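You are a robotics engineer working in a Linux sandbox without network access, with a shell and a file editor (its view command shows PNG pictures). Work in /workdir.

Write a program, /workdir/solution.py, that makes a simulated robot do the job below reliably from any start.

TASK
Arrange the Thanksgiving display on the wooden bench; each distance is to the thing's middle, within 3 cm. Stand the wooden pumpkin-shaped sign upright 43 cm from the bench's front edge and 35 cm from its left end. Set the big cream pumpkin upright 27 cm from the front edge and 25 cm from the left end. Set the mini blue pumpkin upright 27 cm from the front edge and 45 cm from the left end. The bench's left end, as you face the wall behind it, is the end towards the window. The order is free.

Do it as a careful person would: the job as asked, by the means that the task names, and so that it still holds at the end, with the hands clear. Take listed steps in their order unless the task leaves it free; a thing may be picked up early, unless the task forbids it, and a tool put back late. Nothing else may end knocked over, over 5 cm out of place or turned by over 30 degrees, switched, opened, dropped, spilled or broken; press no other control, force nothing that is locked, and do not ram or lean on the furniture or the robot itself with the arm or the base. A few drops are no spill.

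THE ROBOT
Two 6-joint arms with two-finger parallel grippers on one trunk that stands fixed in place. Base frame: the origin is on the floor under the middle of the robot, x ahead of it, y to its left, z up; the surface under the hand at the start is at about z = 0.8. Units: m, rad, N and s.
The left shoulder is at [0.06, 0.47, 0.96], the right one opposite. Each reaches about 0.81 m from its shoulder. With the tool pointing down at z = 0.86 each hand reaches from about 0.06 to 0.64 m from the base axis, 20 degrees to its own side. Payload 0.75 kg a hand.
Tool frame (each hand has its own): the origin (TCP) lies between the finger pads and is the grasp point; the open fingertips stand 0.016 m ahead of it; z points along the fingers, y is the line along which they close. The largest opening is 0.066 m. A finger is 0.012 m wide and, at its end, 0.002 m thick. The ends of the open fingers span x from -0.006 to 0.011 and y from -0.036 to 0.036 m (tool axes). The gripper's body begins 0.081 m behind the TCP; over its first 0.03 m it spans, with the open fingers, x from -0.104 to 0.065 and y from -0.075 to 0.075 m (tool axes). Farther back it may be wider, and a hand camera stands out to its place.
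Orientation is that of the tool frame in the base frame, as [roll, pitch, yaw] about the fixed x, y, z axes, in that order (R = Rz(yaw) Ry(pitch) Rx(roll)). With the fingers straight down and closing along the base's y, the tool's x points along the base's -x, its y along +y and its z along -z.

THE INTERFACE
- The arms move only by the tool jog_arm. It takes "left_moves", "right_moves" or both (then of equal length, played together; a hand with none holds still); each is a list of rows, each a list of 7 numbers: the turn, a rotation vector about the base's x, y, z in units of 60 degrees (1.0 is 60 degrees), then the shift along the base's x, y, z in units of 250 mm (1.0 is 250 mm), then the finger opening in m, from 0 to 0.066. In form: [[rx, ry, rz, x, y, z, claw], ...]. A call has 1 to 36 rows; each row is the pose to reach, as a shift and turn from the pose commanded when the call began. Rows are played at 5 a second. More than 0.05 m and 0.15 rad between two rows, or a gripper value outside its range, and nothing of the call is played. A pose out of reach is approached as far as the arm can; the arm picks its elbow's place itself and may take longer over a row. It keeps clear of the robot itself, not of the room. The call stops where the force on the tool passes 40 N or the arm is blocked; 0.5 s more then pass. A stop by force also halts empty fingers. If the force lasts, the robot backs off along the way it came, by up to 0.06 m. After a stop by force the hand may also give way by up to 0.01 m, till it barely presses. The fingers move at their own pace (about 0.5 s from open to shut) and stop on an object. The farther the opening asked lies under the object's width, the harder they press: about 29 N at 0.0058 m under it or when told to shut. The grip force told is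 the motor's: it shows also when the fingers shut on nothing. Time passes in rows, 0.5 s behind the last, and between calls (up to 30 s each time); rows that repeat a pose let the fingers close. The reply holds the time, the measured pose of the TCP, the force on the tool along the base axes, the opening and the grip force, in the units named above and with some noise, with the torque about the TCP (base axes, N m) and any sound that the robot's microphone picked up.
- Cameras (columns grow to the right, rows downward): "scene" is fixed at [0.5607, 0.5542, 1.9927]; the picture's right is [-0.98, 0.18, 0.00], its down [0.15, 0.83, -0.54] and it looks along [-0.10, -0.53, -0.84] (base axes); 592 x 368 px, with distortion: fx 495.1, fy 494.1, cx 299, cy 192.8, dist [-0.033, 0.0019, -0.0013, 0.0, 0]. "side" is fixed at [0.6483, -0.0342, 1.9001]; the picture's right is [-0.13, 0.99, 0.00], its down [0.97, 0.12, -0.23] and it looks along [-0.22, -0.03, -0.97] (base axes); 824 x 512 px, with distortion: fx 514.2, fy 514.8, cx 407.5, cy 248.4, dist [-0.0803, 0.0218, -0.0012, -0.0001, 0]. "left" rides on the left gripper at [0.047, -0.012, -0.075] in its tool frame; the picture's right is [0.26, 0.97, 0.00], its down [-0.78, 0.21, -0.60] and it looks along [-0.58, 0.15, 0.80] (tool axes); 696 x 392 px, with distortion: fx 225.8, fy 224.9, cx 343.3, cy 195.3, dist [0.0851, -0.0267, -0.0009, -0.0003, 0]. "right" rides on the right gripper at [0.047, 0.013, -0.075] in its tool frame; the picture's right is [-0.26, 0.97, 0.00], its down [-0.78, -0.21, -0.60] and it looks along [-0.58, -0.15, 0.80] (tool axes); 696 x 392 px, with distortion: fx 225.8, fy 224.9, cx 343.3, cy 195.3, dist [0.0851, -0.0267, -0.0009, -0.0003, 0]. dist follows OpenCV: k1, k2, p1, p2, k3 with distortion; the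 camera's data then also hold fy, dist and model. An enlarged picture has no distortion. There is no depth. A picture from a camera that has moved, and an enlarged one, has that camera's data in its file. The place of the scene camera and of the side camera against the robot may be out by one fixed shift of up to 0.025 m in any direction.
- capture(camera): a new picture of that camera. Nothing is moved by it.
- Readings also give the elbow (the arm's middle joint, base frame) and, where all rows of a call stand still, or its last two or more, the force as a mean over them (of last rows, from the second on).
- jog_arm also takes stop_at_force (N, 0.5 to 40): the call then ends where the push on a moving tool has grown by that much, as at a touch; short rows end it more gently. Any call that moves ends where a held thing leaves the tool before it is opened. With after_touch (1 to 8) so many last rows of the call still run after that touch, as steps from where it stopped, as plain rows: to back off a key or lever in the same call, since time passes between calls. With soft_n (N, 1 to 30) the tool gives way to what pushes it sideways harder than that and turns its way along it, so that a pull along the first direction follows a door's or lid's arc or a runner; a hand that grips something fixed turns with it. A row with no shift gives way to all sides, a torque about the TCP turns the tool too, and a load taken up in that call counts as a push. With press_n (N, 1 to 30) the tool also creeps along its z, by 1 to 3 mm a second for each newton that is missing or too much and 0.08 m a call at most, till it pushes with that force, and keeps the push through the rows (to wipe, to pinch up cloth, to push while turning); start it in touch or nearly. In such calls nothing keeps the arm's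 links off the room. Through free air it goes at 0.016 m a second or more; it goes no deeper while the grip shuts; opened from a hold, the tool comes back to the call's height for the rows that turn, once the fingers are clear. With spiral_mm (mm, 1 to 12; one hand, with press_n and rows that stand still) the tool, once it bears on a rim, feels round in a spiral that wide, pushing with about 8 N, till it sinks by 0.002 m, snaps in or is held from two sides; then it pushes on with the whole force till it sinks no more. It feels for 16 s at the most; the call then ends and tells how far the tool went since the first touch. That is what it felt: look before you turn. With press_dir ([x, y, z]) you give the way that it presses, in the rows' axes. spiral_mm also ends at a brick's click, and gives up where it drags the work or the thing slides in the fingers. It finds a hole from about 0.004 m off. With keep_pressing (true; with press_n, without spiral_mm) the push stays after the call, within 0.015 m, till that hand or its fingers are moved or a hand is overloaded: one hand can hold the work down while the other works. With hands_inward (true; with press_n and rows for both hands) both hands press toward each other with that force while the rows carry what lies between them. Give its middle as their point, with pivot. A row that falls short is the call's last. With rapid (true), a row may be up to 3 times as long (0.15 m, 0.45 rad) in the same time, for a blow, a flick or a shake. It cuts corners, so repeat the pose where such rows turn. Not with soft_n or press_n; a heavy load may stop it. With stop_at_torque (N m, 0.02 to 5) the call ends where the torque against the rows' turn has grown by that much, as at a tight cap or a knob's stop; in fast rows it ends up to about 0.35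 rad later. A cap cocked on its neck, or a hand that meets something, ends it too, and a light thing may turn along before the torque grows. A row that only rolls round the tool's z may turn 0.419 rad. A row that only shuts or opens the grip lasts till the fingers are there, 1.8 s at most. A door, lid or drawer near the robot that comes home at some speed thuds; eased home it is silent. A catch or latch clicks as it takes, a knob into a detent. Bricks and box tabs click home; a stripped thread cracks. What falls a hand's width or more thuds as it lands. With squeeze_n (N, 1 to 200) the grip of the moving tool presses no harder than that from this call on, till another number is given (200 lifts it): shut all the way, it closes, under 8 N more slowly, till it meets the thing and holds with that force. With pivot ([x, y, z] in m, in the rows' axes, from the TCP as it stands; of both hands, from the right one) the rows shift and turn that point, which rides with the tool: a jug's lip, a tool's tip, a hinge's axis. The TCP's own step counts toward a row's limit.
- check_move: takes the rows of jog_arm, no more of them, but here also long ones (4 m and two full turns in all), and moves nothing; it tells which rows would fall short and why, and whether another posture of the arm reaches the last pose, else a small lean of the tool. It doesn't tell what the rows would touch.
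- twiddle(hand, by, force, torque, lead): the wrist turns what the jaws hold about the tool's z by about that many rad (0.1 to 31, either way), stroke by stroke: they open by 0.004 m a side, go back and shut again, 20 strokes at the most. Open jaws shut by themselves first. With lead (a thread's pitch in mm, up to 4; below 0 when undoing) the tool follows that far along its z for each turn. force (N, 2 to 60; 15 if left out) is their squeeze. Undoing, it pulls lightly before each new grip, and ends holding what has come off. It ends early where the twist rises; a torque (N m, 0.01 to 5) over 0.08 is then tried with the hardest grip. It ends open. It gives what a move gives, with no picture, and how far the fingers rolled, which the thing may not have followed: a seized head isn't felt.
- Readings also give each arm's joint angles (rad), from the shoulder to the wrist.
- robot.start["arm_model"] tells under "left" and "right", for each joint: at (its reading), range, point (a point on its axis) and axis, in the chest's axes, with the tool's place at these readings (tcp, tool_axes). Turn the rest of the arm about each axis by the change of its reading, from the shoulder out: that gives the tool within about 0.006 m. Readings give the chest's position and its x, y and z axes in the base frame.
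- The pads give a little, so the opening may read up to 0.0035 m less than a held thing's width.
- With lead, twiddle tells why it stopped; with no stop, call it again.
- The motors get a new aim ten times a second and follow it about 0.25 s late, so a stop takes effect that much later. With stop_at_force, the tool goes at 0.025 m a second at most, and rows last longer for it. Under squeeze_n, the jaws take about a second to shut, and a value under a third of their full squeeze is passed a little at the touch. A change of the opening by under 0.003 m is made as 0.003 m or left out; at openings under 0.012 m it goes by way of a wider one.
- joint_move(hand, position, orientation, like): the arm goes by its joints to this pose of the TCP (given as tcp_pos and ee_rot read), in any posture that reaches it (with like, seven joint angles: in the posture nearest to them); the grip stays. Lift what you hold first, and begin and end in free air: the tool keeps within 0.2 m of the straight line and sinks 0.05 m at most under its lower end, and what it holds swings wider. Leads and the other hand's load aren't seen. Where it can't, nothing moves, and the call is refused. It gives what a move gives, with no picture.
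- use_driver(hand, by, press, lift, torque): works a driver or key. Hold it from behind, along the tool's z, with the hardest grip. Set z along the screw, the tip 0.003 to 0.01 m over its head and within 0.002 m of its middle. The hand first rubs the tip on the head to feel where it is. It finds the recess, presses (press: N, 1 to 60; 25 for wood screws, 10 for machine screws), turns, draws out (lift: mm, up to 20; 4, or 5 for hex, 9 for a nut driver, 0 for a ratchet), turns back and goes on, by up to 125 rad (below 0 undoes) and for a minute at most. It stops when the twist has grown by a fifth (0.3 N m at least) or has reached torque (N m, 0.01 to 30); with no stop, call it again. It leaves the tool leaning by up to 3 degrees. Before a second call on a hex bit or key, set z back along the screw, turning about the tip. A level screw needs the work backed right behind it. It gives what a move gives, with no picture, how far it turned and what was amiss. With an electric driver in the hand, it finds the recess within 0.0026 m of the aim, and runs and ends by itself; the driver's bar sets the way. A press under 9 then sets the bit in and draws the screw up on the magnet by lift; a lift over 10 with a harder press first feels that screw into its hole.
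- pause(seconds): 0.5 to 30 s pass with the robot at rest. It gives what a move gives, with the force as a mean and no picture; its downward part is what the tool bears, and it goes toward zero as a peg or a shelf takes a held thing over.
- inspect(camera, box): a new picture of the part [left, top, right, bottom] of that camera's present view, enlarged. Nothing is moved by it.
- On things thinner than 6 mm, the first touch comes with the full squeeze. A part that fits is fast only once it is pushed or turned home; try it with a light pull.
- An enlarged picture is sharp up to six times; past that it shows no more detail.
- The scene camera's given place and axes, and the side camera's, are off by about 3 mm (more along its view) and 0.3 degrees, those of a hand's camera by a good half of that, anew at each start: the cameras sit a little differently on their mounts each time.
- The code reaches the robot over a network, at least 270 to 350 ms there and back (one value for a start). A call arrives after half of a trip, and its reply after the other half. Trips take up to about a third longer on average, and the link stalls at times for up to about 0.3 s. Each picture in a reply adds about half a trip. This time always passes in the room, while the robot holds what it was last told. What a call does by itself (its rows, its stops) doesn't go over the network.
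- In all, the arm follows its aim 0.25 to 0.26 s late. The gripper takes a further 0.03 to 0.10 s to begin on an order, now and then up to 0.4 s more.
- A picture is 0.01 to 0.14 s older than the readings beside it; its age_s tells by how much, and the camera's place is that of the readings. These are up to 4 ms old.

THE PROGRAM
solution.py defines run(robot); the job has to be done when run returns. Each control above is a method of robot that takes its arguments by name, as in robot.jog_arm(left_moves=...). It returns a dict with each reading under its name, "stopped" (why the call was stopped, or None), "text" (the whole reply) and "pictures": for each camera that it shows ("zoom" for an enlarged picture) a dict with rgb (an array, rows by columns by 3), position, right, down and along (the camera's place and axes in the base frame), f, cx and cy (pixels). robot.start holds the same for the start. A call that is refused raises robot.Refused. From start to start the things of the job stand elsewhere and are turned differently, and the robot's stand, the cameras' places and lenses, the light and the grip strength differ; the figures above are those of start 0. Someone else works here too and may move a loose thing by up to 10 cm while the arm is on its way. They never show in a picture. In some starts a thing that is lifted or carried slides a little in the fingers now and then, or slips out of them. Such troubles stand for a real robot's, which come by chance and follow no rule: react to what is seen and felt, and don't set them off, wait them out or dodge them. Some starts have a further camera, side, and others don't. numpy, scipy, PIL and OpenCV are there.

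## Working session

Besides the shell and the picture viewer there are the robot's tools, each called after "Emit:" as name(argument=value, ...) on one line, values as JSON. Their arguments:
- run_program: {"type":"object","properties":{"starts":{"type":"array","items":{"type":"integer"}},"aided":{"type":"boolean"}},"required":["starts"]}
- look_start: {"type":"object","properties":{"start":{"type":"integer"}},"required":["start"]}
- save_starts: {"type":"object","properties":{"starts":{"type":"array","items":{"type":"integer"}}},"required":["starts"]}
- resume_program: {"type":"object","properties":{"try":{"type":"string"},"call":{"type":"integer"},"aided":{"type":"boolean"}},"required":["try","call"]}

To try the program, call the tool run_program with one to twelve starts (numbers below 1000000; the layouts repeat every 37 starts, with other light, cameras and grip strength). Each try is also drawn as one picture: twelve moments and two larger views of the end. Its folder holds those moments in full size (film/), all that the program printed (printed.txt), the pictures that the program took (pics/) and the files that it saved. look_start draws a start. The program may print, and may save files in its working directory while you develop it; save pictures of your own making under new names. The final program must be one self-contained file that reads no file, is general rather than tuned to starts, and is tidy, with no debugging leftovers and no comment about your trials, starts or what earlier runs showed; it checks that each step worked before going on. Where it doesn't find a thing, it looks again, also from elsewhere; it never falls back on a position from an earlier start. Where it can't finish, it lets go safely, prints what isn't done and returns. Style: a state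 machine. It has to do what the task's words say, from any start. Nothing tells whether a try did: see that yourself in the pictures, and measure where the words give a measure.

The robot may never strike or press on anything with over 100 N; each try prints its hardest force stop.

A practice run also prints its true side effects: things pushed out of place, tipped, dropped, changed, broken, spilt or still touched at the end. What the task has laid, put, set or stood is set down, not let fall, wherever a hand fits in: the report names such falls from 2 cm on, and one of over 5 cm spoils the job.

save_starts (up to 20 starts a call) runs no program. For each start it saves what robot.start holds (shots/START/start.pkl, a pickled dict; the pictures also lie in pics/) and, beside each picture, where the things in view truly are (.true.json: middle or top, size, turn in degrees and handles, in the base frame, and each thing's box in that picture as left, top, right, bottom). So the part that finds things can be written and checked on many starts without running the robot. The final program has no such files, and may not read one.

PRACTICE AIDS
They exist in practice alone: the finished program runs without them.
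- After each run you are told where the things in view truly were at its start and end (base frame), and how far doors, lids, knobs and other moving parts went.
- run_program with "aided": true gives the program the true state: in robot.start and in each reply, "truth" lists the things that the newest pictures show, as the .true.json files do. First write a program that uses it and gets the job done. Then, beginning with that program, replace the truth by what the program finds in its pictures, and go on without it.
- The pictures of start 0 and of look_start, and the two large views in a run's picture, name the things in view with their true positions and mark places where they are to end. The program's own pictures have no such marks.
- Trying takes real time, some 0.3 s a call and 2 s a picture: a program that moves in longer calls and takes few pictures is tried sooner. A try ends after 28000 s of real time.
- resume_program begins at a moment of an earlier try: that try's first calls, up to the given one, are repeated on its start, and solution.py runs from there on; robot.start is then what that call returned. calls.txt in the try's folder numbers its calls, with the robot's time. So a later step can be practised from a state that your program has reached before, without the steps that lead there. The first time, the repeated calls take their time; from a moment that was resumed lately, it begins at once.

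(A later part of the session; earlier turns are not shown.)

```bash
cd /workdir && cat src/c_arm.py
```

```text
# -------------------------------------------------------------------------------- arms

class Link:
    """The robot together with its latest readings."""

    def __init__(self, robot):
        self.robot = robot
        self.reading = robot.start

    def jog(self, side, rows):
        """Plays the rows; false if they were refused."""
        try:
            self.reading = self.robot.jog_arm(**{side + "_moves": rows.tolist()})
        except self.robot.Refused:
            return False
        return True

    def picture(self, camera):
        return self.robot.capture(camera=camera)["pictures"][camera]

    def enlargement(self, camera, box):
        return self.robot.inspect(camera=camera, box=[int(value) for value in box])["pictures"]["zoom"]


# Balls (x, y, z, radius) that fill the gripper's body and its camera, in the tool's axes.
GRIPPER = np.array([(0.0, -0.05, -0.105, 0.03), (0.0, 0.0, -0.105, 0.03), (0.0, 0.05, -0.105, 0.03),
                    (-0.04, 0.0, -0.11, 0.03), (-0.078, 0.0, -0.108, 0.036), (0.05, 0.0, -0.085, 0.02),
                    (0.0, 0.0, -0.15, 0.045), (0.0, 0.0, -0.2, 0.045)])


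def hand_balls(opening):
    """Balls that fill the fingers and the gripper."""
    finger = [(0.002, 0.002, 0.011, 0.006), (0.002, 0.005, -0.002, 0.009), (0.001, 0.01, -0.02, 0.014),
              (0.002, 0.017, -0.045, 0.021), (0.002, 0.02, -0.07, 0.024)]
    return np.vstack([[(x, side * (opening / 2 + y), z, r) for x, y, z, r in finger for side in (-1, 1)], GRIPPER])


class Arm:
    """One arm. Its joints sag and stick, so every aim leads the wanted joint angles.

    Angles here are geometric: azimuth, upper arm dip, elbow bend, then roll, pitch, roll.
    """
    UPPER, FORE, HAND = 0.306, 0.3, 0.2
    FRICTION = np.array([0.003, 0.0185, 0.007, 0.0033, 0.0037, 0.0035])  # lag of each joint, rad
    SAG = 0.04  # rad at the shoulder for each metre of reach
    LOAD_SAG, LOAD_FRICTION = 0.055, 0.7  # sag, and share of friction, that each kilogram adds
    TO_WRIST = np.array([[0.0, 0.0, -1.0], [0.0, 1.0, 0.0], [1.0, 0.0, 0.0]])

    def __init__(self, link, side):
        self.link, self.side = link, side
        self.outward = 1 if side == "left" else -1
        self.shoulder = np.array(link.reading["chest position"]) + [0.06, 0.47 * self.outward, 0.0]
        self.rest = Pose.pointing(np.array([0.3, 0.56 * self.outward, CLEAR_HEIGHT]), 0, 90)
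        self.claw = OPEN
        self.load = 0.0  # kg in the hand
        self.sag = self.SAG  # the sag that the present aim allows for

    @property
    def tool(self):
        reading = self.link.reading
        return Pose(np.array(reading[self.side + "_tcp_pos"]),
                    Rotation.from_euler("xyz", reading[self.side + "_ee_rot"]).as_matrix())

    @property
    def opening(self):
        return self.link.reading[self.side + "_grip_width"]

    def wrist(self, tool):
        return tool.backed(self.HAND).place - self.shoulder

    def joints(self, tool):
        wrist = self.wrist(tool)
        span = np.linalg.norm(wrist, axis=-1)
        upper, fore = self.UPPER, self.FORE
        azimuth = np.arctan2(wrist[..., 1], wrist[..., 0])
        dip = -np.arcsin(wrist[..., 2] / span)
        dip -= np.arccos(np.clip((upper ** 2 + span ** 2 - fore ** 2) / (2 * upper * span), -1, 1))
        bend = np.arccos(np.clip((span ** 2 - upper ** 2 - fore ** 2) / (2 * upper * fore), -1, 1))
        m = np.swapaxes(aimed(azimuth, dip + bend), -1, -2) @ tool.axes @ self.TO_WRIST
        return np.stack([azimuth, dip, bend, np.arctan2(m[..., 1, 0], -m[..., 2, 0]),
                         np.arccos(np.clip(m[..., 0, 0], -1, 1)), np.arctan2(m[..., 0, 1], m[..., 0, 2])], -1)

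    def elbow(self, joints):
        return self.shoulder + self.UPPER * aimed(joints[..., 0], joints[..., 1])[..., 0]

    def tool_at(self, joints):
        fore = aimed(joints[..., 0], joints[..., 1] + joints[..., 2])
        hand = fore @ Rotation.from_euler("XYX", joints[..., 3:]).as_matrix()
        return Pose(self.elbow(joints) + self.FORE * fore[..., 0] + self.HAND * hand[..., 0], hand @ self.TO_WRIST.T)

    def strain(self, tool):
        """How awkward the poses are; infinite if out of reach or near a joint's limit."""
        q = self.joints(tool)
        span = np.linalg.norm(self.wrist(tool), axis=-1)
        roll = np.maximum(np.abs(q[..., 3]) + 1.0, np.abs(q[..., 5]))
        fine = (span > 0.22) & (span < 0.585) & (q[..., 1] < -0.18) & (roll < 2.9)
        fine &= (q[..., 4] > 0.2) & (q[..., 4] < 2.12)
        cost = 6 * ramp(span, 0.47, 0.585) ** 4 + 2 * ramp(-q[..., 4], -0.5, -0.2) ** 2 + 0.1 * q[..., 3] ** 2
        return np.where(fine, cost + ramp(roll, 2.2, 2.9) + ramp(q[..., 4], 1.9, 2.12), np.inf)

    def balls(self, tool, opening=OPEN):
        """Centres and radii of balls that fill the hand and the forearm."""
        hand = hand_balls(opening)
        elbow = self.elbow(self.joints(tool))[..., None, :]
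        wrist = tool.backed(self.HAND).place[..., None, :]
        forearm = wrist + np.linspace(0.2, 1, 5)[:, None] * (elbow - wrist)
        return np.concatenate([tool.outer(hand[:, :3]), forearm], -2), np.r_[hand[:, 3], [0.04] * 5]

    def jog(self, rows):
        """True if the rows were played to their end. A stop resets the aim to where the hand is."""
        taken = self.link.jog(self.side, rows)
        if taken and self.link.reading["stopped"]:
            self.sag = 0.0
            return False
        return taken

    def reach(self, tool):
        return np.linalg.norm((tool.place - self.shoulder)[..., :2], axis=-1)

    def follow(self, path, speed):
        """Moves smoothly along dense poses that begin at the present one; true if it got through."""
        q = np.unwrap(self.joints(path), axis=0)
        turns = Rotation.from_matrix(path.axes[1:] @ np.swapaxes(path.axes[:-1], 1, 2)).magnitude()
        length = max(np.linalg.norm(np.diff(path.place, axis=0), axis=1).sum(), 0.3 * turns.sum())
        t = np.r_[0, np.linspace(0, 1, max(3, int(1.5 * length / (0.2 * speed)) + 2)), 1, 1, 1]
        index = np.round((3 * t ** 2 - 2 * t ** 3) * (len(q) - 1)).astype(int)

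        # The first aim is the present one. The last one gives up the lead, so that the joints rest unstrained.
        lead = np.clip(np.gradient(q, axis=0)[index] * len(q) / 0.003, -1, 1)
        lead[[0, -1]] = 0
        sag = np.interp(np.arange(len(t)), [0, 4], [self.sag, self.SAG + self.LOAD_SAG * self.load])
        q = q[index] + self.FRICTION * (1 + self.LOAD_FRICTION * self.load) * lead
        q[:, 1] -= sag * self.reach(path)[index]
        aims = self.tool_at(q)
        for part in np.array_split(np.arange(1, len(t)), len(t) // 36 + 1):
            origin = aims[part[0] - 1]
            turn = Rotation.from_matrix(aims.axes[part] @ origin.axes.T).as_rotvec() / np.radians(60)
            if not self.jog(np.c_[turn, (aims.place[part] - origin.place) / 0.25, np.full(len(part), self.claw)]):
                return False
            self.sag = sag[-1]
        return True

    def line(self, goal, speed):
        return self.follow(self.tool.towards(goal, 200), speed)

    def join(self, path, speed):
        """Follows a path that begins near the present pose, easing onto it on the way."""
        tool, start = self.tool, path[0]
        fade = np.linspace(1, 0, len(path.place))[:, None] ** 2
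        twist = Rotation.from_matrix(tool.axes @ start.axes.T).as_rotvec()
        return self.follow(Pose(path.place + fade * (tool.place - start.place), turned(fade * twist) @ path.axes), speed)

    def settle(self, goal, speed):
        """Goes straight to the goal and takes out what the joints fall short."""
        for _ in range(3):
            if not self.line(goal, speed):
                return False
            if np.linalg.norm(self.tool.place - goal.place) < 0.0025:
                break
        return True

    def swing(self, goal):
        """Goes to the goal with all joints turning evenly, without dipping on the way."""
        path = self.tool_at(np.linspace(self.joints(self.tool), self.joints(goal), 200))
        height = path.place[:, 2]
        path.place[:, 2] = np.maximum(height, np.linspace(height[0], height[-1], len(height)))
        return self.follow(path, 0.16)

    def above(self, tool):
        """The tool raised clear of everything on the bench, and drawn in to stay within easy reach."""
        tool = tool.shifted(np.maximum(CLEAR_HEIGHT - tool.place[..., 2:], 0) * UP)
        wrist = self.wrist(tool)
        level = wrist * [1, 1, 0]
        excess = np.linalg.norm(level, axis=-1) - np.sqrt(np.maximum(0.53 ** 2 - wrist[..., 2] ** 2, 0))
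        return tool.shifted(-np.maximum(excess, 0)[..., None] * unit(level))

    def unload(self, short):
        """Hands the load over to the bench, which has kept the hand this far above its aim."""
        rise = short - (self.sag - self.SAG) * self.reach(self.tool) ** 2
        self.load, self.sag = 0.0, self.SAG
        return self.jog(np.array([[0, 0, 0, 0, 0, share * rise / 0.25, self.claw] for share in (0.3, 0.7, 1)]))

    def grip(self, claw, seconds=0.8):
        rows = np.zeros((round(5 * seconds) + 3, 7))
        rows[:, 6] = np.r_[np.linspace(self.opening, claw, len(rows) - 2)[1:], claw, claw, claw].clip(0, OPEN)
        self.claw = claw
        return self.jog(rows)
```

```bash
cd /workdir && cat src/d1_view.py src/d2_sight.py
```

```text
# ---------------------------------------------------------------------------- pictures

TRUST = 0.1  # neighbouring outline points err alike, so each counts for only this much


class Unknown:
    """A pose that may be off by a shift (m) and by a turn (degrees) about a pivot."""

    def __init__(self, pose, shift, turn, pivot=None):
        self.prior = pose
        self.pivot = pose.place if pivot is None else pivot
        self.sigma = np.r_[np.ones(3) * shift, np.ones(3) * np.radians(turn)] + 1e-7
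        self.error = np.zeros(6)

    @staticmethod
    def standing(pose, turn=30):
        return Unknown(pose, [0.1, 0.1, 0], [0, 0, turn])

    def shared_with(self, pose, pivot):
        """Another pose that is off by the very same error."""
        twin = Unknown(pose, 0, 0, pivot)
        twin.sigma, twin.error = self.sigma, self.error
        return twin

    @property
    def surprise(self):
        return ((self.error / self.sigma) ** 2).sum()

    @property
    def pose(self):
        turn = turned(self.error[3:])
        return Pose(self.pivot + self.error[:3] + turn @ (self.prior.place - self.pivot), turn @ self.prior.axes)


def camera_pose(picture):
    axes = np.array([picture["right"], picture["down"], picture["along"]]).T
    return Pose(np.array(picture["position"]), Rotation.from_matrix(axes).as_matrix())


class View:
    """A picture, the uncertain pose of its camera, and what hides parts of it."""

    def __init__(self, picture, mount):
        self.mount = mount
        self.focal = np.array([picture["f"], picture.get("fy", picture["f"])])
        self.centre = np.array([picture["cx"], picture["cy"]])
        self.distortion = np.array(picture.get("dist", np.zeros(5)))
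        red, green, blue = cv2.split(np.log(cv2.GaussianBlur(picture["rgb"].astype(np.float32), (0, 0), 0.8) + 4))
        self.colour = np.dstack([red - green, green - blue, (red + green + blue) / 3])
        self.size = np.array(red.shape[::-1])
        self.free = np.ones(red.shape, np.uint8)
        self.channels = {}

    @property
    def camera(self):
        return self.mount.pose

    def pixels(self, local):
        """Projects points that are given in the camera's axes."""
        flat = local[..., :2] / np.maximum(local[..., 2:], 1e-3)
        k1, k2, p1, p2, _ = self.distortion
        square = np.minimum((flat ** 2).sum(-1, keepdims=True), 3.2)
        bent = flat * (1 + k1 * square + k2 * square ** 2 + 2 * flat.clip(-2, 2) @ [[p2], [p1]]) + square * [p2, p1]
        return (self.centre + self.focal * bent).clip(-9000, 9000)

    def project(self, points):
        return self.pixels(self.camera.inner(points))

    def scale(self, points):
        """Pixels for each metre at these points."""
        return self.focal[0] / np.maximum(self.camera.inner(points)[..., 2], 0.02)

    def sample(self, image, pixels):
        flat = pixels.reshape(-1, pixels.shape[-2], 2).astype(np.float32)
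        return cv2.remap(image, flat, None, cv2.INTER_LINEAR).reshape(pixels.shape[:-1] + image.shape[2:])

    def shows(self, pixels):
        return (self.sample(self.free, pixels) > 0) & ((pixels > 1) & (pixels < self.size - 2)).all(-1)

    def hide_arm(self, arm):
        centres, radii = arm.balls(arm.tool, arm.opening)
        upper = np.linspace(centres[-1], arm.shoulder, 8)
        centres, radii = np.vstack([centres, upper]), np.r_[radii, [0.04] * 8]
        for pixel, radius in zip(self.project(centres), (radii + 0.015) * self.scale(centres)):
            cv2.circle(self.free, tuple(int(p) for p in pixel), int(radius), 0, -1)

    def hide_fingers(self, camera, opening):
        """Hides the fingers from the camera that has this pose in the tool's axes."""
        sections = [(0.016, -0.006, 0.009, 0.004), (-0.02, -0.012, 0.014, 0.02), (-0.045, -0.018, 0.024, 0.035),
                    (-0.064, -0.02, 0.026, 0.04)]
        for side in (-1, 1):
            corners = np.array([(x, side * (opening / 2 + y), z) for z, low, high, thick in sections
                                for x in (low, high) for y in (-0.0005, thick)])
            edges = np.linspace(corners[:, None], corners[None], 8).reshape(-1, 3)
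            cv2.fillConvexPoly(self.free, cv2.convexHull(self.pixels(camera.inner(edges)).astype(np.int32)), 0)
        self.free = cv2.erode(self.free, np.ones((5, 5), np.uint8))

    def wood_colour(self):
        """The bench's colour in this camera, which all other colours are judged against."""
        pixels = self.project(grid(np.arange(0.24, 0.8, 0.01), np.arange(-1.0, 0.3, 0.01), [TOP]))
        return np.median(self.sample(self.colour, pixels)[self.shows(pixels)], axis=0)

    def develop(self, wood):
        red, green, light = cv2.split((self.colour - wood).astype(np.float32))
        yellow = green - red
        self.channels = {
            "blue": ramp(-red, 0.33, 0.45) * ramp(yellow, 0.02, 0.1),
            "cream": ramp(yellow, 0.04, 0.1) * ramp(-red, 0.05, 0.12) * ramp(red, -0.42, -0.34) * ramp(light, -0.7, -0.3),
            "twine": ramp(yellow, 0.08, 0.18) * ramp(red, -0.22, -0.12) * ramp(light, -1.6, -1.1),
            "wood": ramp(red, -0.26, -0.08) * ramp(light, -1.1, -0.45),
            "blue edge": -2 * red,
            "cream edge": 2 * (yellow - red) + 0.7 * light,
            "twine edge": 4 * yellow,
            "dark edge": -1.5 * light,
            "any edge": 2 * light,
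        }

    def blob_scores(self, channel, centres, radius):
        """How well a ball of that colour and size fits at each of the centres."""
        pixels, size = self.project(centres), radius * self.scale(centres)
        sums = cv2.integral(np.dstack([self.channels[channel] * self.free, self.free]).astype(np.float64))

        def boxed(half):
            x0, y0 = np.round(pixels - half[:, None]).clip(0, self.size).astype(int).T
            x1, y1 = np.round(pixels + half[:, None] + 1).clip(0, self.size).astype(int).T
            return (sums[y1, x1] - sums[y0, x1] - sums[y1, x0] + sums[y0, x0]).T

        core, middle, wide = boxed(0.75 * size), boxed(1.15 * size), boxed(1.7 * size)
        ring = wide - middle
        return core[0] / np.maximum(core[1], 0.4 * (1.5 * size) ** 2) - ring[0] / np.maximum(ring[1], size ** 2)


@dataclass
class Outline:
    """Points of a body's outline, each with the plane through the camera in which it was seen."""
    view: View
    body: Unknown
    points: np.ndarray  # in the body's axes
    planes: np.ndarray  # normals, in the camera's axes
    weights: np.ndarray  # 1 for a clear edge, 0 for none

    def errors(self):
        """Each point's distance from its plane, and the noise to be expected in it."""
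        local = self.view.camera.inner(self.body.pose.outer(self.points))
        return (local * self.planes).sum(-1), np.hypot(0.0008, 0.5 * local[:, 2] / self.view.focal[0])

    def support(self):
        errors, noise = self.errors()
        return self.weights / (1 + (errors / (2.5 * noise)) ** 2)


def contour(view, pose, cloud, count):
    """Points spread along the outline of a convex point set, with outward picture directions."""
    local = view.camera.inner(pose.outer(cloud))
    cloud, local = cloud[local[:, 2] > 0.02], local[local[:, 2] > 0.02]
    if len(cloud) < 8:
        return np.zeros((0, 3)), np.zeros((0, 2))
    flat = local[:, :2] / local[:, 2:]
    order = cv2.convexHull((1000 * flat).astype(np.float32), returnPoints=False)[:, 0]
    order = np.r_[order, order[0]]
    steps = np.diff(flat[order], axis=0)
    run = np.r_[0, np.cumsum(np.linalg.norm(steps, axis=1) * local[order[1:], 2])]
    where = np.interp((np.arange(count) + 0.5) / count * run[-1], run, np.arange(len(run)))
    edge, share = where.astype(int), (where % 1)[:, None]
    return (1 - share) * cloud[order[edge]] + share * cloud[order[edge + 1]], unit(steps[edge, ::-1] * [1, -1])


def flanks(view, pose, nodes, count):
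    """Points on both flanks of a bent tube, with outward picture directions."""
    where = np.linspace(0.3, len(nodes) - 1, count)
    chain = np.stack([np.interp(where, np.arange(len(nodes)), column) for column in nodes.T], -1)
    sight = unit(chain[:, :3] - pose.inner(view.camera.place))
    across = unit(np.cross(np.gradient(chain[:, :3], axis=0), sight))
    points = np.vstack([chain[:, :3] + side * chain[:, 3:] * across for side in (-1, 1)])
    centres = view.project(pose.outer(np.tile(chain[:, :3], (2, 1))))
    return points, unit(view.project(pose.outer(points)) - centres)


def unhidden(view, points, blockers, margin):
    """Which points have a free line of sight past the blockers, given as (distance function, pose)."""
    rays = unit(view.camera.place - points)
    along = np.minimum(np.arange(0.012, 0.34, 0.016), np.linalg.norm(view.camera.place - points, axis=1)[:, None])
    samples = points[:, None] + along[..., None] * rays[:, None]
    free = np.ones(len(points), bool)
    for distance, pose in blockers:
        free &= distance(pose.inner(samples)).min(-1) > margin
    return free


def find_edges(view, body, points, outward, channel, reach):
    """Searches across the outline, up to `reach` metres, for the step in the channel."""
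    local = view.camera.inner(body.pose.outer(points))
    pixels, scale = view.pixels(local), view.focal[0] / np.maximum(local[:, 2], 0.02)
    pace = np.maximum(0.75, reach * scale / 8)[:, None]
    along = np.linspace(-12, 12, 25) * pace
    spots = pixels[:, None] + along[..., None] * outward[:, None]
    values, shown = view.sample(view.channels[channel], spots), view.shows(spots)
    steps = (values[:, :-4] + values[:, 1:-3] - values[:, 3:-1] - values[:, 4:]) / 2
    steps = (np.abs(steps) if channel == "any edge" else steps) * (shown[:, :-4] & shown[:, 4:])
    nearness = np.exp(-0.5 * (along[:, 2:-2] / np.maximum(1.5, reach * scale)[:, None]) ** 2)
    best = np.argmax((np.minimum(steps, 1) + 0.1 * steps)[:, 1:-1] * nearness[:, 1:-1], axis=1) + 1
    before, peak, after = (steps[np.arange(len(best)), best + k] for k in (-1, 0, 1))
    offset = best - 10 + np.clip((after - before) / np.maximum(2 * (2 * peak - before - after), 1e-6), -1, 1)
    flat = local[:, :2] / local[:, 2:] + offset[:, None] * pace * outward / view.focal
    planes = unit(np.c_[outward, -(flat * outward).sum(-1)])
    seen = shown[:, 9:16].all(1) & (local[:, 2] > 0.02)
    return Outline(view, body, points[seen], planes[seen], ramp(peak, 0.12, 0.5)[seen])


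def adjust(outlines, unknowns):
    """Moves the unknown poses until the outlines fit their pictures, discounting stray points."""
    slots = {id(unknown.error): slice(6 * i, 6 * i + 6) for i, unknown in enumerate(unknowns)}
    sigma = np.concatenate([unknown.sigma for unknown in unknowns])
    for slack in (30, 8, 4, 2.5, 2.5):
        matrix = np.diag(sigma ** -2.0)
        pull = -matrix @ np.concatenate([unknown.error for unknown in unknowns])
        for outline in outlines:
            errors, noise = outline.errors()
            points = outline.body.pose.outer(outline.points)
            normals = outline.planes @ outline.view.camera.axes.T
            slopes = np.zeros((len(points), len(sigma)))
            for unknown, sign in ((outline.body, 1), (outline.view.mount, -1)):
                if id(unknown.error) in slots:
                    levers = points - unknown.pivot - unknown.error[:3]
                    slopes[:, slots[id(unknown.error)]] = sign * np.c_[normals, np.cross(levers, normals)]
            weights = TRUST * outline.weights / (noise ** 2 + (errors / slack) ** 2)
            matrix += slopes.T @ (weights[:, None] * slopes)
            pull -= slopes.T @ (weights * errors)
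        step = sigma * np.linalg.solve(sigma[:, None] * matrix * sigma, sigma * pull)
        for unknown in unknowns:
            unknown.error += step[slots[id(unknown.error)]]


# --------------------------------------------------------------------- fitting outlines

WORK_AREA = grid(np.arange(0.16, 0.8, 0.004), np.arange(-0.72, 0.5, 0.004))


def trace(views, shape, body, reach, blockers=()):
    """The shape's outlines near where the body's pose puts them."""
    outlines = []
    for view in views:
        for points, outward, channel in shape.contours(view, body.pose, reach):
            free = unhidden(view, body.pose.outer(points), blockers, 0.003)
            if free.any():
                outlines.append(find_edges(view, body, points[free], outward[free], channel, reach))
    return outlines


def support(outlines):
    """The share of the visible outline that lies on edges, lowered if little of it is visible."""
    shares = np.concatenate([outline.support() for outline in outlines] + [[]])
    return shares.sum() / (len(shares) + 12)


def fit(views, shape, body, blockers=(), mounts=(), reaches=(0.012, 0.006, 0.003)):
    """Draws the body, and the mounts if any, onto the edges in the views; returns the outlines."""
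    for reach in reaches:
        outlines = trace(views, shape, body, reach, blockers)
        adjust(outlines, [body, *mounts])
    return outlines


def marked_at(shape, mark, yaw):
    pose = Pose.standing(mark[0], mark[1], yaw)
    return pose.shifted(-pose.axes @ (shape.mark * [1, 1, 0]))


def agree(first, second, distance):
    return np.linalg.norm(first.place - second.place) < distance and abs(wrap(first.yaw - second.yaw)) < 0.5


def best_heading(views, shape, mark, headings, blockers=()):
    poses = [marked_at(shape, mark, yaw) for yaw in headings]
    return max(poses, key=lambda p: support(trace(views, shape, Unknown.standing(p), 0.003, blockers)))


def blobs(view, shape, count, area=WORK_AREA):
    """The likeliest places of the shape's mark, going by colour and size."""
    centres = np.c_[area, np.full(len(area), TOP + shape.mark[2])]
    scores = view.blob_scores(shape.colour, centres, shape.mark_radius)
    found = []
    while len(found) < count and scores.max() > 0.2:
        found.append(centres[np.argmax(scores)])
        scores[np.linalg.norm(centres - found[-1], axis=1) < 2 * shape.mark_radius] = 0
    return found


def sight(views, thing, blockers=()):
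    """The standing pose that the views bear out best, with its outlines; None if none convinces."""
    shape, best, highest = thing.shape, None, thing.shape.convincing
    marks = [mark for view in views for mark in blobs(view, shape, 2)]
    marks = [a for i, a in enumerate(marks) if all(np.linalg.norm(a - b) > 0.008 for b in marks[:i])]
    guesses = [] if thing.pose is None else [thing.pose]
    for mark in marks:
        guesses += shape.guesses(views, mark, thing.pose, blockers)
    for guess in guesses:
        outlines = fit(views, shape, Unknown.standing(guess, shape.shows_heading * 30), blockers)
        score = support(outlines) + 0.03 * (guess is thing.pose)
        if score > highest:
            best, highest = outlines, score
    return best


class Edge:
    """One edge of the bench top, which runs from the front left corner."""

    def __init__(self, along, inward, length, lowest, highest):
        self.inward = np.array(inward)
        self.points = np.linspace(0.02, length, 80)[:, None] * along
        self.offsets = np.arange(lowest, highest, 0.004)

    def contours(self, view, pose, reach):
        """Nothing where the camera is outside the edge, as it then also sees the bench's side."""
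        if pose.inner(view.camera.place) @ self.inward < 0:
            return []
        outside, inside = (view.project(pose.outer(self.points + k * self.inward)) for k in (-0.002, 0.002))
        run = unit(np.gradient(inside, axis=0))[:, ::-1] * [1, -1]
        return [(self.points, run * np.sign(((outside - inside) * run).sum(-1, keepdims=True)), "wood")]

    def sight(self, view):
        """Sweeps the edge across the picture for the step from wood to grey; returns its outlines."""
        offset, yaw = grid(self.offsets, np.radians(np.arange(-8, 9))).T
        across = np.abs(self.inward)
        places = np.array([0.2, 0.3, TOP]) * (1 - across) + offset[:, None] * across
        poses = Pose.standing(places[:, 0], places[:, 1], yaw)
        inside, outside = (view.project(poses.outer(self.points + k * self.inward)) for k in (0.008, -0.008))
        steps = view.sample(view.channels["wood"], inside) - view.sample(view.channels["wood"], outside)
        scores = (steps * view.shows(inside) * view.shows(outside)).sum(1)
        if scores.max() < 8:
            return []
        outlines = fit([view], self, Unknown.standing(poses[np.argmax(scores)]))
        return outlines if support(outlines) > 0.3 else []


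FRONT_EDGE = Edge((0, -1, 0), (1.0, 0, 0), 1.0, 0.05, 0.35)
LEFT_EDGE = Edge((1, 0, 0), (0, -1.0, 0), 0.8, 0.15, 0.7)
```

```bash
cd /workdir && cat src/d3_eyes.py src/e_plan.py
```

```text
# -------------------------------------------------------------------------------- eyes

ALL_ROUND = np.radians(np.arange(0, 360, 8))


class Eyes:
    """Keeps the poses of the bench and the things up to date, in the frame of the fixed cameras."""

    def __init__(self, link, arms, things):
        self.link, self.arms, self.things = link, arms, things
        pictures = link.reading["pictures"]
        self.mounts = {name: Unknown(camera_pose(pictures[name]), 0.012, 0.3)
                       for name in ("scene", "side") if name in pictures}
        self.wood = {}  # the bench's colour in each camera
        self.views = {}  # the latest view of each fixed camera
        self.bench = None
        for camera in self.mounts:
            self.fixed_view(camera, pictures[camera])
        for arm in arms:
            self.hand_view(arm)

    def developed(self, camera, view):
        if camera not in self.wood:
            self.wood[camera] = view.wood_colour()
        view.develop(self.wood[camera])
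        return view

    def fixed_view(self, camera, picture):
        mount = self.mounts[camera]
        view = View(picture, mount.shared_with(camera_pose(picture), mount.pivot))
        for arm in self.arms:
            view.hide_arm(arm)
        return self.developed(camera, view)

    def fixed_views(self):
        self.views = {camera: self.fixed_view(camera, self.link.picture(camera)) for camera in self.mounts}
        return list(self.views.values())

    def enlarged_views(self, thing):
        middle, views = thing.pose.outer(thing.shape.middle[None]), []
        for camera, view in self.views.items():
            centre, half = view.project(middle), thing.shape.extent * view.scale(middle)
            if view.shows(centre).all():
                box = np.vstack([centre - half, centre + half]).clip(0, view.size)
                views.append(self.fixed_view(camera, self.link.enlargement(camera, box.ravel())))
        return views

    def hand_view(self, arm, hand=None):
        """A view from the hand, whose true pose is the given unknown or else near its reading."""
        picture = self.link.picture(arm.side)
        hand = hand or Unknown(arm.tool, 0.012, 3)
        camera = arm.tool.inverse() @ camera_pose(picture)
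        view = View(picture, hand.shared_with(hand.prior @ camera, hand.pivot))
        view.hide_fingers(camera, arm.opening)
        return self.developed(arm.side, view)

    def blockers(self, thing):
        return [(other.shape.distance, other.pose) for other in self.things
                if other is not thing and other.pose is not None]

    def survey(self, hand_views):
        """Fits cameras, bench and things to each other; true if both edges were found."""
        views = self.fixed_views() + hand_views
        sightings = {edge: [edge.sight(view) for view in views] for edge in (FRONT_EDGE, LEFT_EDGE)}
        if not all(any(found) for found in sightings.values()):
            return False
        front, left = (next(filter(None, found))[0].body.pose for found in sightings.values())
        bodies = dict.fromkeys(sightings, Unknown.standing(Pose.standing(front.place[0], left.place[1], 0.0), 3))
        for thing in self.things:
            found = [outlines for outlines in (sight([view], thing) for view in views) if outlines]
            if found:
                pose = max(found, key=support)[0].body.pose
                sightings[thing.shape] = [outlines for outlines in found if agree(outlines[0].body.pose, pose, 0.08)]
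                bodies[thing.shape] = Unknown.standing(pose, thing.shape.shows_heading * 30)
        unknowns = list(dict.fromkeys([*bodies.values(), *(view.mount for view in views)]))
        adjust([replace(outline, body=bodies[shape]) for shape, found in sightings.items()
                for outlines in found for outline in outlines], unknowns)
        for reach in (0.006, 0.003):
            adjust([outline for shape, body in bodies.items() for outline in trace(views, shape, body, reach)], unknowns)
        self.bench = bodies[FRONT_EDGE].pose
        return True

    def look(self):
        """Finds the things with the fixed cameras; true if one is not where it was."""
        self.fixed_views()
        return self.locate(self.things)

    def locate(self, things):
        """Finds these things in the latest fixed views; true if one is not where it was."""
        moved = False
        for thing in things:
            outlines = sight(self.views.values(), thing, self.blockers(thing))
            thing.seen = bool(outlines)
            if outlines:
                moved |= thing.pose is None or not agree(outlines[0].body.pose, thing.pose, 0.015)
                thing.pose = outlines[0].body.pose
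        return moved

    def look_from(self, arm):
        """Looks with a hand's camera for the things that the fixed cameras miss."""
        view = self.hand_view(arm)
        known = [(edge.sight(view), self.bench) for edge in (FRONT_EDGE, LEFT_EDGE)]
        known += [(sight([view], thing), thing.pose) for thing in self.things if thing.seen]
        adjust([replace(outline, body=Unknown(pose, 0, 0)) for outlines, pose in known for outline in outlines or []
                if abs(wrap(outline.body.pose.yaw - pose.yaw)) < 0.5], [view.mount])
        for thing in self.things:
            outlines = not thing.seen and sight([view], thing, self.blockers(thing))
            if outlines:
                thing.seen = True
                if thing.pose is None or not agree(outlines[0].body.pose, thing.pose, TOLERANCE):
                    thing.pose = outlines[0].body.pose

    def study(self, thing):
        """Finds which way the stem points, in enlarged pictures."""
        views = self.enlarged_views(thing) if thing.shape.by_stem else []
        shape, blockers = thing.shape, self.blockers(thing)
        if not views:
            return
        mark = thing.pose.outer(shape.mark[None])[0]
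        yaw = thing.pose.yaw if shape.shows_heading else best_heading(views, shape, mark, ALL_ROUND, blockers).yaw
        highest = shape.convincing
        for turn, doubt in ((0, 0), (np.pi, 0.04 * shape.shows_heading)):
            body = Unknown.standing(marked_at(shape, mark, yaw + turn))
            score = support(fit(views, shape, body, blockers)) - doubt
            score += np.mean([shape.ornament(view, body.pose) for view in views])
            if score > highest:
                thing.pose, highest = body.pose, score


class Guide:
    """Follows one thing from the hand's way in until it is let go.

    A hand truly lies a centimetre or two and some degrees from where it reads. That error
    is measured against the thing, and taken out of every pose that the arm is sent to.
    """

    def __init__(self, eyes, arm, thing, grip):
        self.eyes, self.arm, self.thing, self.shape = eyes, arm, thing, thing.shape
        self.grip = self.taken = grip  # the tool's pose in the thing's axes: now, and as it took hold
        self.shift, self.twist = np.zeros(3), np.eye(3)  # the error, in base axes and in tool axes
        self.locked = False

    @property
    def tool(self):
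        return Pose(self.arm.tool.place + self.shift, self.arm.tool.axes @ self.twist)

    @tool.setter
    def tool(self, true):
        self.shift, self.twist = true.place - self.arm.tool.place, self.arm.tool.axes.T @ true.axes

    @property
    def load(self):
        return self.tool @ self.grip.inverse()

    def aim(self, pose):
        """What the arm must read for the hand to have its grip on the thing at this pose."""
        tool = pose @ self.grip
        return Pose(tool.place - self.shift, tool.axes @ self.twist.T)

    def likely_shifts(self, view):
        """Shifts of the hand that put the thing's mark on a patch of its colour."""
        expected = self.thing.pose.outer(self.shape.mark[None])[0]
        around = expected[:2] + grid(*[np.arange(-0.07, 0.07, 0.002)] * 2)
        shifts = [expected - mark for mark in blobs(view, self.shape, 2, around)]
        return [shift for shift in shifts if np.linalg.norm(shift) < 0.05]

    def look_ahead(self):
        """Measures the hand against the standing thing; false if that is not where it should be."""
        hand = Unknown(self.tool, 0.004, 1.5) if self.locked else Unknown(self.tool, 0.012, 3)
        view = self.eyes.hand_view(self.arm, hand)
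        shifts = [np.zeros(3)] + ([] if self.locked else self.likely_shifts(view))
        depths = np.outer([0, -0.01, 0.01], view.camera.axes[:, 2])
        fits = []
        for start in (shift + depth for shift in shifts for depth in depths):
            hand.error[:] = np.r_[start, 0, 0, 0]
            body = Unknown(self.thing.pose, 0, [0, 0, self.shape.heading_doubt])
            outlines = fit([view], self.shape, body, mounts=[hand], reaches=(0.012, 0.007, 0.004, 0.003, 0.002))
            fits.append((support(outlines) - 0.004 * hand.surprise, hand.pose, body.pose))
        score, tool, pose = max(fits, key=lambda found: found[0])
        self.locked = score > 0.3
        if self.locked:
            self.tool, self.thing.pose = tool, pose
        return self.locked

    def look_at_load(self):
        """Measures the held thing in the fingers and over the bench; false if it has slid or is lost."""
        lean = 2 if self.shape.shows_heading else 0.5
        view = self.eyes.hand_view(self.arm, Unknown(self.tool, 0, 0))
        fits = []
        for drop in (0, 0.007, 0.014):
            body = Unknown((self.tool @ self.taken.inverse()).shifted(-drop * UP), 0.003 + drop / 3, lean, self.tool.place)
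            outlines = fit([view], self.shape, body, reaches=(0.01 + drop / 2, 0.01, 0.006, 0.004, 0.002))
            fits.append((support(outlines) - 0.04 * (drop > 0), body.pose))
        score, pose = max(fits, key=lambda found: found[0])
        if score > 0.25:
            self.grip = pose.inverse() @ self.tool
        views = self.eyes.fixed_views()
        body = Unknown(self.load, [0.004, 0.004, 0.003 if len(views) > 1 else 0.001], lean, self.tool.place)
        if support(fit(views, self.shape, body, self.eyes.blockers(self.thing), reaches=(0.008, 0.005, 0.003))) > 0.4:
            self.tool = body.pose @ self.grip
        self.thing.pose = self.load
        return score > 0.25 and np.linalg.norm(self.grip.place - self.taken.place) < 0.01


# ---------------------------------------------------------------------------- planning

STAND_OFF = 0.09  # the hand comes in along its fingers from this far


@dataclass
class Plan:
    """One arm takes a thing with one grip and carries it along a route."""
    thing: Thing
    arm: Arm
    grip: Pose
    route: Pose

    @property
    def run(self):
        """The travel from the route's start to each of its poses."""
        return np.r_[0, np.cumsum(travel(self.route[:-1], self.route[1:]))]


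def travel(first, second):
    """How far apart standing poses are, with a turn counted as the way of a point 0.1 m out."""
    return np.linalg.norm(second.place - first.place, axis=-1) + 0.1 * np.abs(wrap(second.yaw - first.yaw))


def crowding(clearance, roomy):
    """Cost of passing close to something."""
    return np.where(clearance > 0.004, 4 * ramp(-clearance, -roomy, 0) ** 3, np.inf)


class Planner:
    """Chooses the arm, the grip, the heading and the route that keep most room to spare."""
    RELAY_COST = 3.0

    def __init__(self, arms, bench, thing, things):
        self.arms, self.bench, self.thing, self.shape = arms, bench, thing, thing.shape
        self.others = [(t.shape, t.pose) for t in things if t is not thing and t.pose is not None]
        self.reserved = [(t.shape, t.at_goal(bench.yaw)) for t in things
                         if t is not thing and isinstance(t.shape, Pumpkin)]
        grips = self.shape.grips
        own = (self.shape.distance(grips.tools.outer(GRIPPER[:, :3])) - GRIPPER[:, 3]).min(-1)
        self.grips, self.own_costs = grips.tools, grips.costs + crowding(own - 0.006, 0.015)

    def thing_clearance(self, poses, obstacles):
        clearance = np.ones(poses.place.shape[:-1])
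        for shape, pose in obstacles:
            mine = shape.distance(pose.inner(poses.outer(self.shape.skin)))
            theirs = self.shape.distance(poses.inverse().outer(pose.outer(shape.skin)))
            clearance = np.minimum(clearance, np.minimum(mine.min(-1), theirs.min(-1)))
        return clearance

    def hand_clearance(self, arm, tools):
        centres, radii = arm.balls(tools, self.shape.grips.wide)
        clearance = np.ones(tools.place.shape[:-1])
        for shape, pose in self.others:
            clearance = np.minimum(clearance, (shape.distance(pose.inner(centres)) - radii).min(-1))
        return clearance

    def grip_costs(self, arm, poses):
        """The cost of going in to and out of every grip (columns) at every pose (rows)."""
        tools = poses[:, None] @ self.grips[None]
        costs = arm.strain(tools) + self.own_costs
        fine = np.isfinite(costs)
        tools = tools[fine]
        near = tools.backed(STAND_OFF)
        high = arm.above(near)
        way = [tools, tools.backed(STAND_OFF / 2), near]
        way += [near.shifted(k * (high.place - near.place)) for k in (0.33, 0.67, 1)]
        costs[fine] += 0.3 * np.max([arm.strain(pose) for pose in way], axis=0)
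        costs[fine] += crowding(np.min([self.hand_clearance(arm, pose) for pose in way], axis=0), 0.05)
        return costs

    def route(self, arm, grip, end):
        """The best curve from where the thing stands to the end pose, and what it costs."""
        start = self.thing.pose
        share, angle, size = grid([0.1, 0.5, 0.9], np.radians(np.arange(0, 360, 45)), [0, 0.08, 0.16, 0.3]).T
        bends = start.place + share[:, None] * (end.place - start.place) + size[:, None] * aimed(angle, 0.0)[..., 0]

        def curve(bend, count):
            t = np.linspace(0, 1, count)[:, None]
            place = (1 - t) ** 2 * start.place + 2 * t * (1 - t) * bend[..., None, :] + t ** 2 * end.place
            return Pose.standing(place[..., 0], place[..., 1], start.yaw + t[:, 0] * wrap(end.yaw - start.yaw))

        curves = curve(bends, 24)
        tools = curves @ grip
        clearance = np.minimum(self.thing_clearance(curves, self.others), self.hand_clearance(arm, tools))
        clearance += np.maximum(0.008 - clearance[:, :1], 0)
        depth = self.bench.inner(curves.place)[..., 0]
        costs = arm.strain(tools) + 3 * crowding(clearance, 0.06)
        costs += 100 * np.maximum(np.minimum(depth[:, :1], 0.12) - depth, 0)
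        costs += 100 * np.maximum(depth - np.maximum(depth[:, :1], 0.46), 0)
        costs[np.abs(np.diff(arm.joints(tools), axis=1)).max((1, 2)) > 0.4] = np.inf
        costs = costs.mean(1) + 5 * np.linalg.norm(np.diff(curves.place, axis=1), axis=-1).sum(1)
        return curve(bends[np.argmin(costs)], 1000), costs.min()

    def plan(self, aside):
        """The cheapest way to the goal, directly or by way of a stop, or else just aside; or None."""
        start = self.thing.pose
        goals = self.thing.at_goal(start.yaw + np.radians(np.arange(-180, 180, 5)))
        x, y, turn = grid([0.14, 0.22, 0.3, 0.38], [-0.15, -0.08, 0, 0.08, 0.15], np.radians([-50, -25, 0, 25, 50])).T
        stops = Pose.standing(self.bench.place[0] + x, y, start.yaw + turn)
        ends = Pose(np.vstack([goals.place, stops.place]), np.vstack([goals.axes, stops.axes]))
        final = np.arange(len(ends.place)) < len(goals.place)
        turns = 0.6 * wrap(ends.yaw[:, None] - np.r_[start.yaw, goals.yaw]) ** 2

        room = crowding(self.thing_clearance(ends, self.others), 0.05) * 2
        room[final] += 2 * crowding(self.thing_clearance(goals, self.reserved), 0.05)
        at_end = np.array([self.grip_costs(arm, ends) for arm in self.arms]) + room[:, None]
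        at_start = np.array([self.grip_costs(arm, start[None]) for arm in self.arms])
        costs = at_start + at_end + turns[:, :1]
        for stop in np.flatnonzero(~final):
            if aside:
                stays = np.linalg.norm(ends.place[stop] - start.place) < 0.06
                costs[:, stop] += np.inf if stays else crowding(self.thing_clearance(ends[stop], self.reserved), 0.1)
            else:
                onward = at_end[:, stop, None] + at_end[:, final] + turns[stop, 1:, None]
                costs[:, stop] += self.RELAY_COST + onward.min()

        best, lowest = None, np.inf
        for flat in np.argsort(costs, axis=None)[:200:4]:
            side, end, index = np.unravel_index(flat, costs.shape)
            if costs[side, end, index] + 0.5 >= lowest:
                break
            grip = self.grips[index]
            route, cost = self.route(self.arms[side], grip, ends[end])
            if costs[side, end, index] + cost < lowest:
                best = Plan(self.thing, self.arms[side], grip, route)
                lowest = costs[side, end, index] + cost
        return best
```

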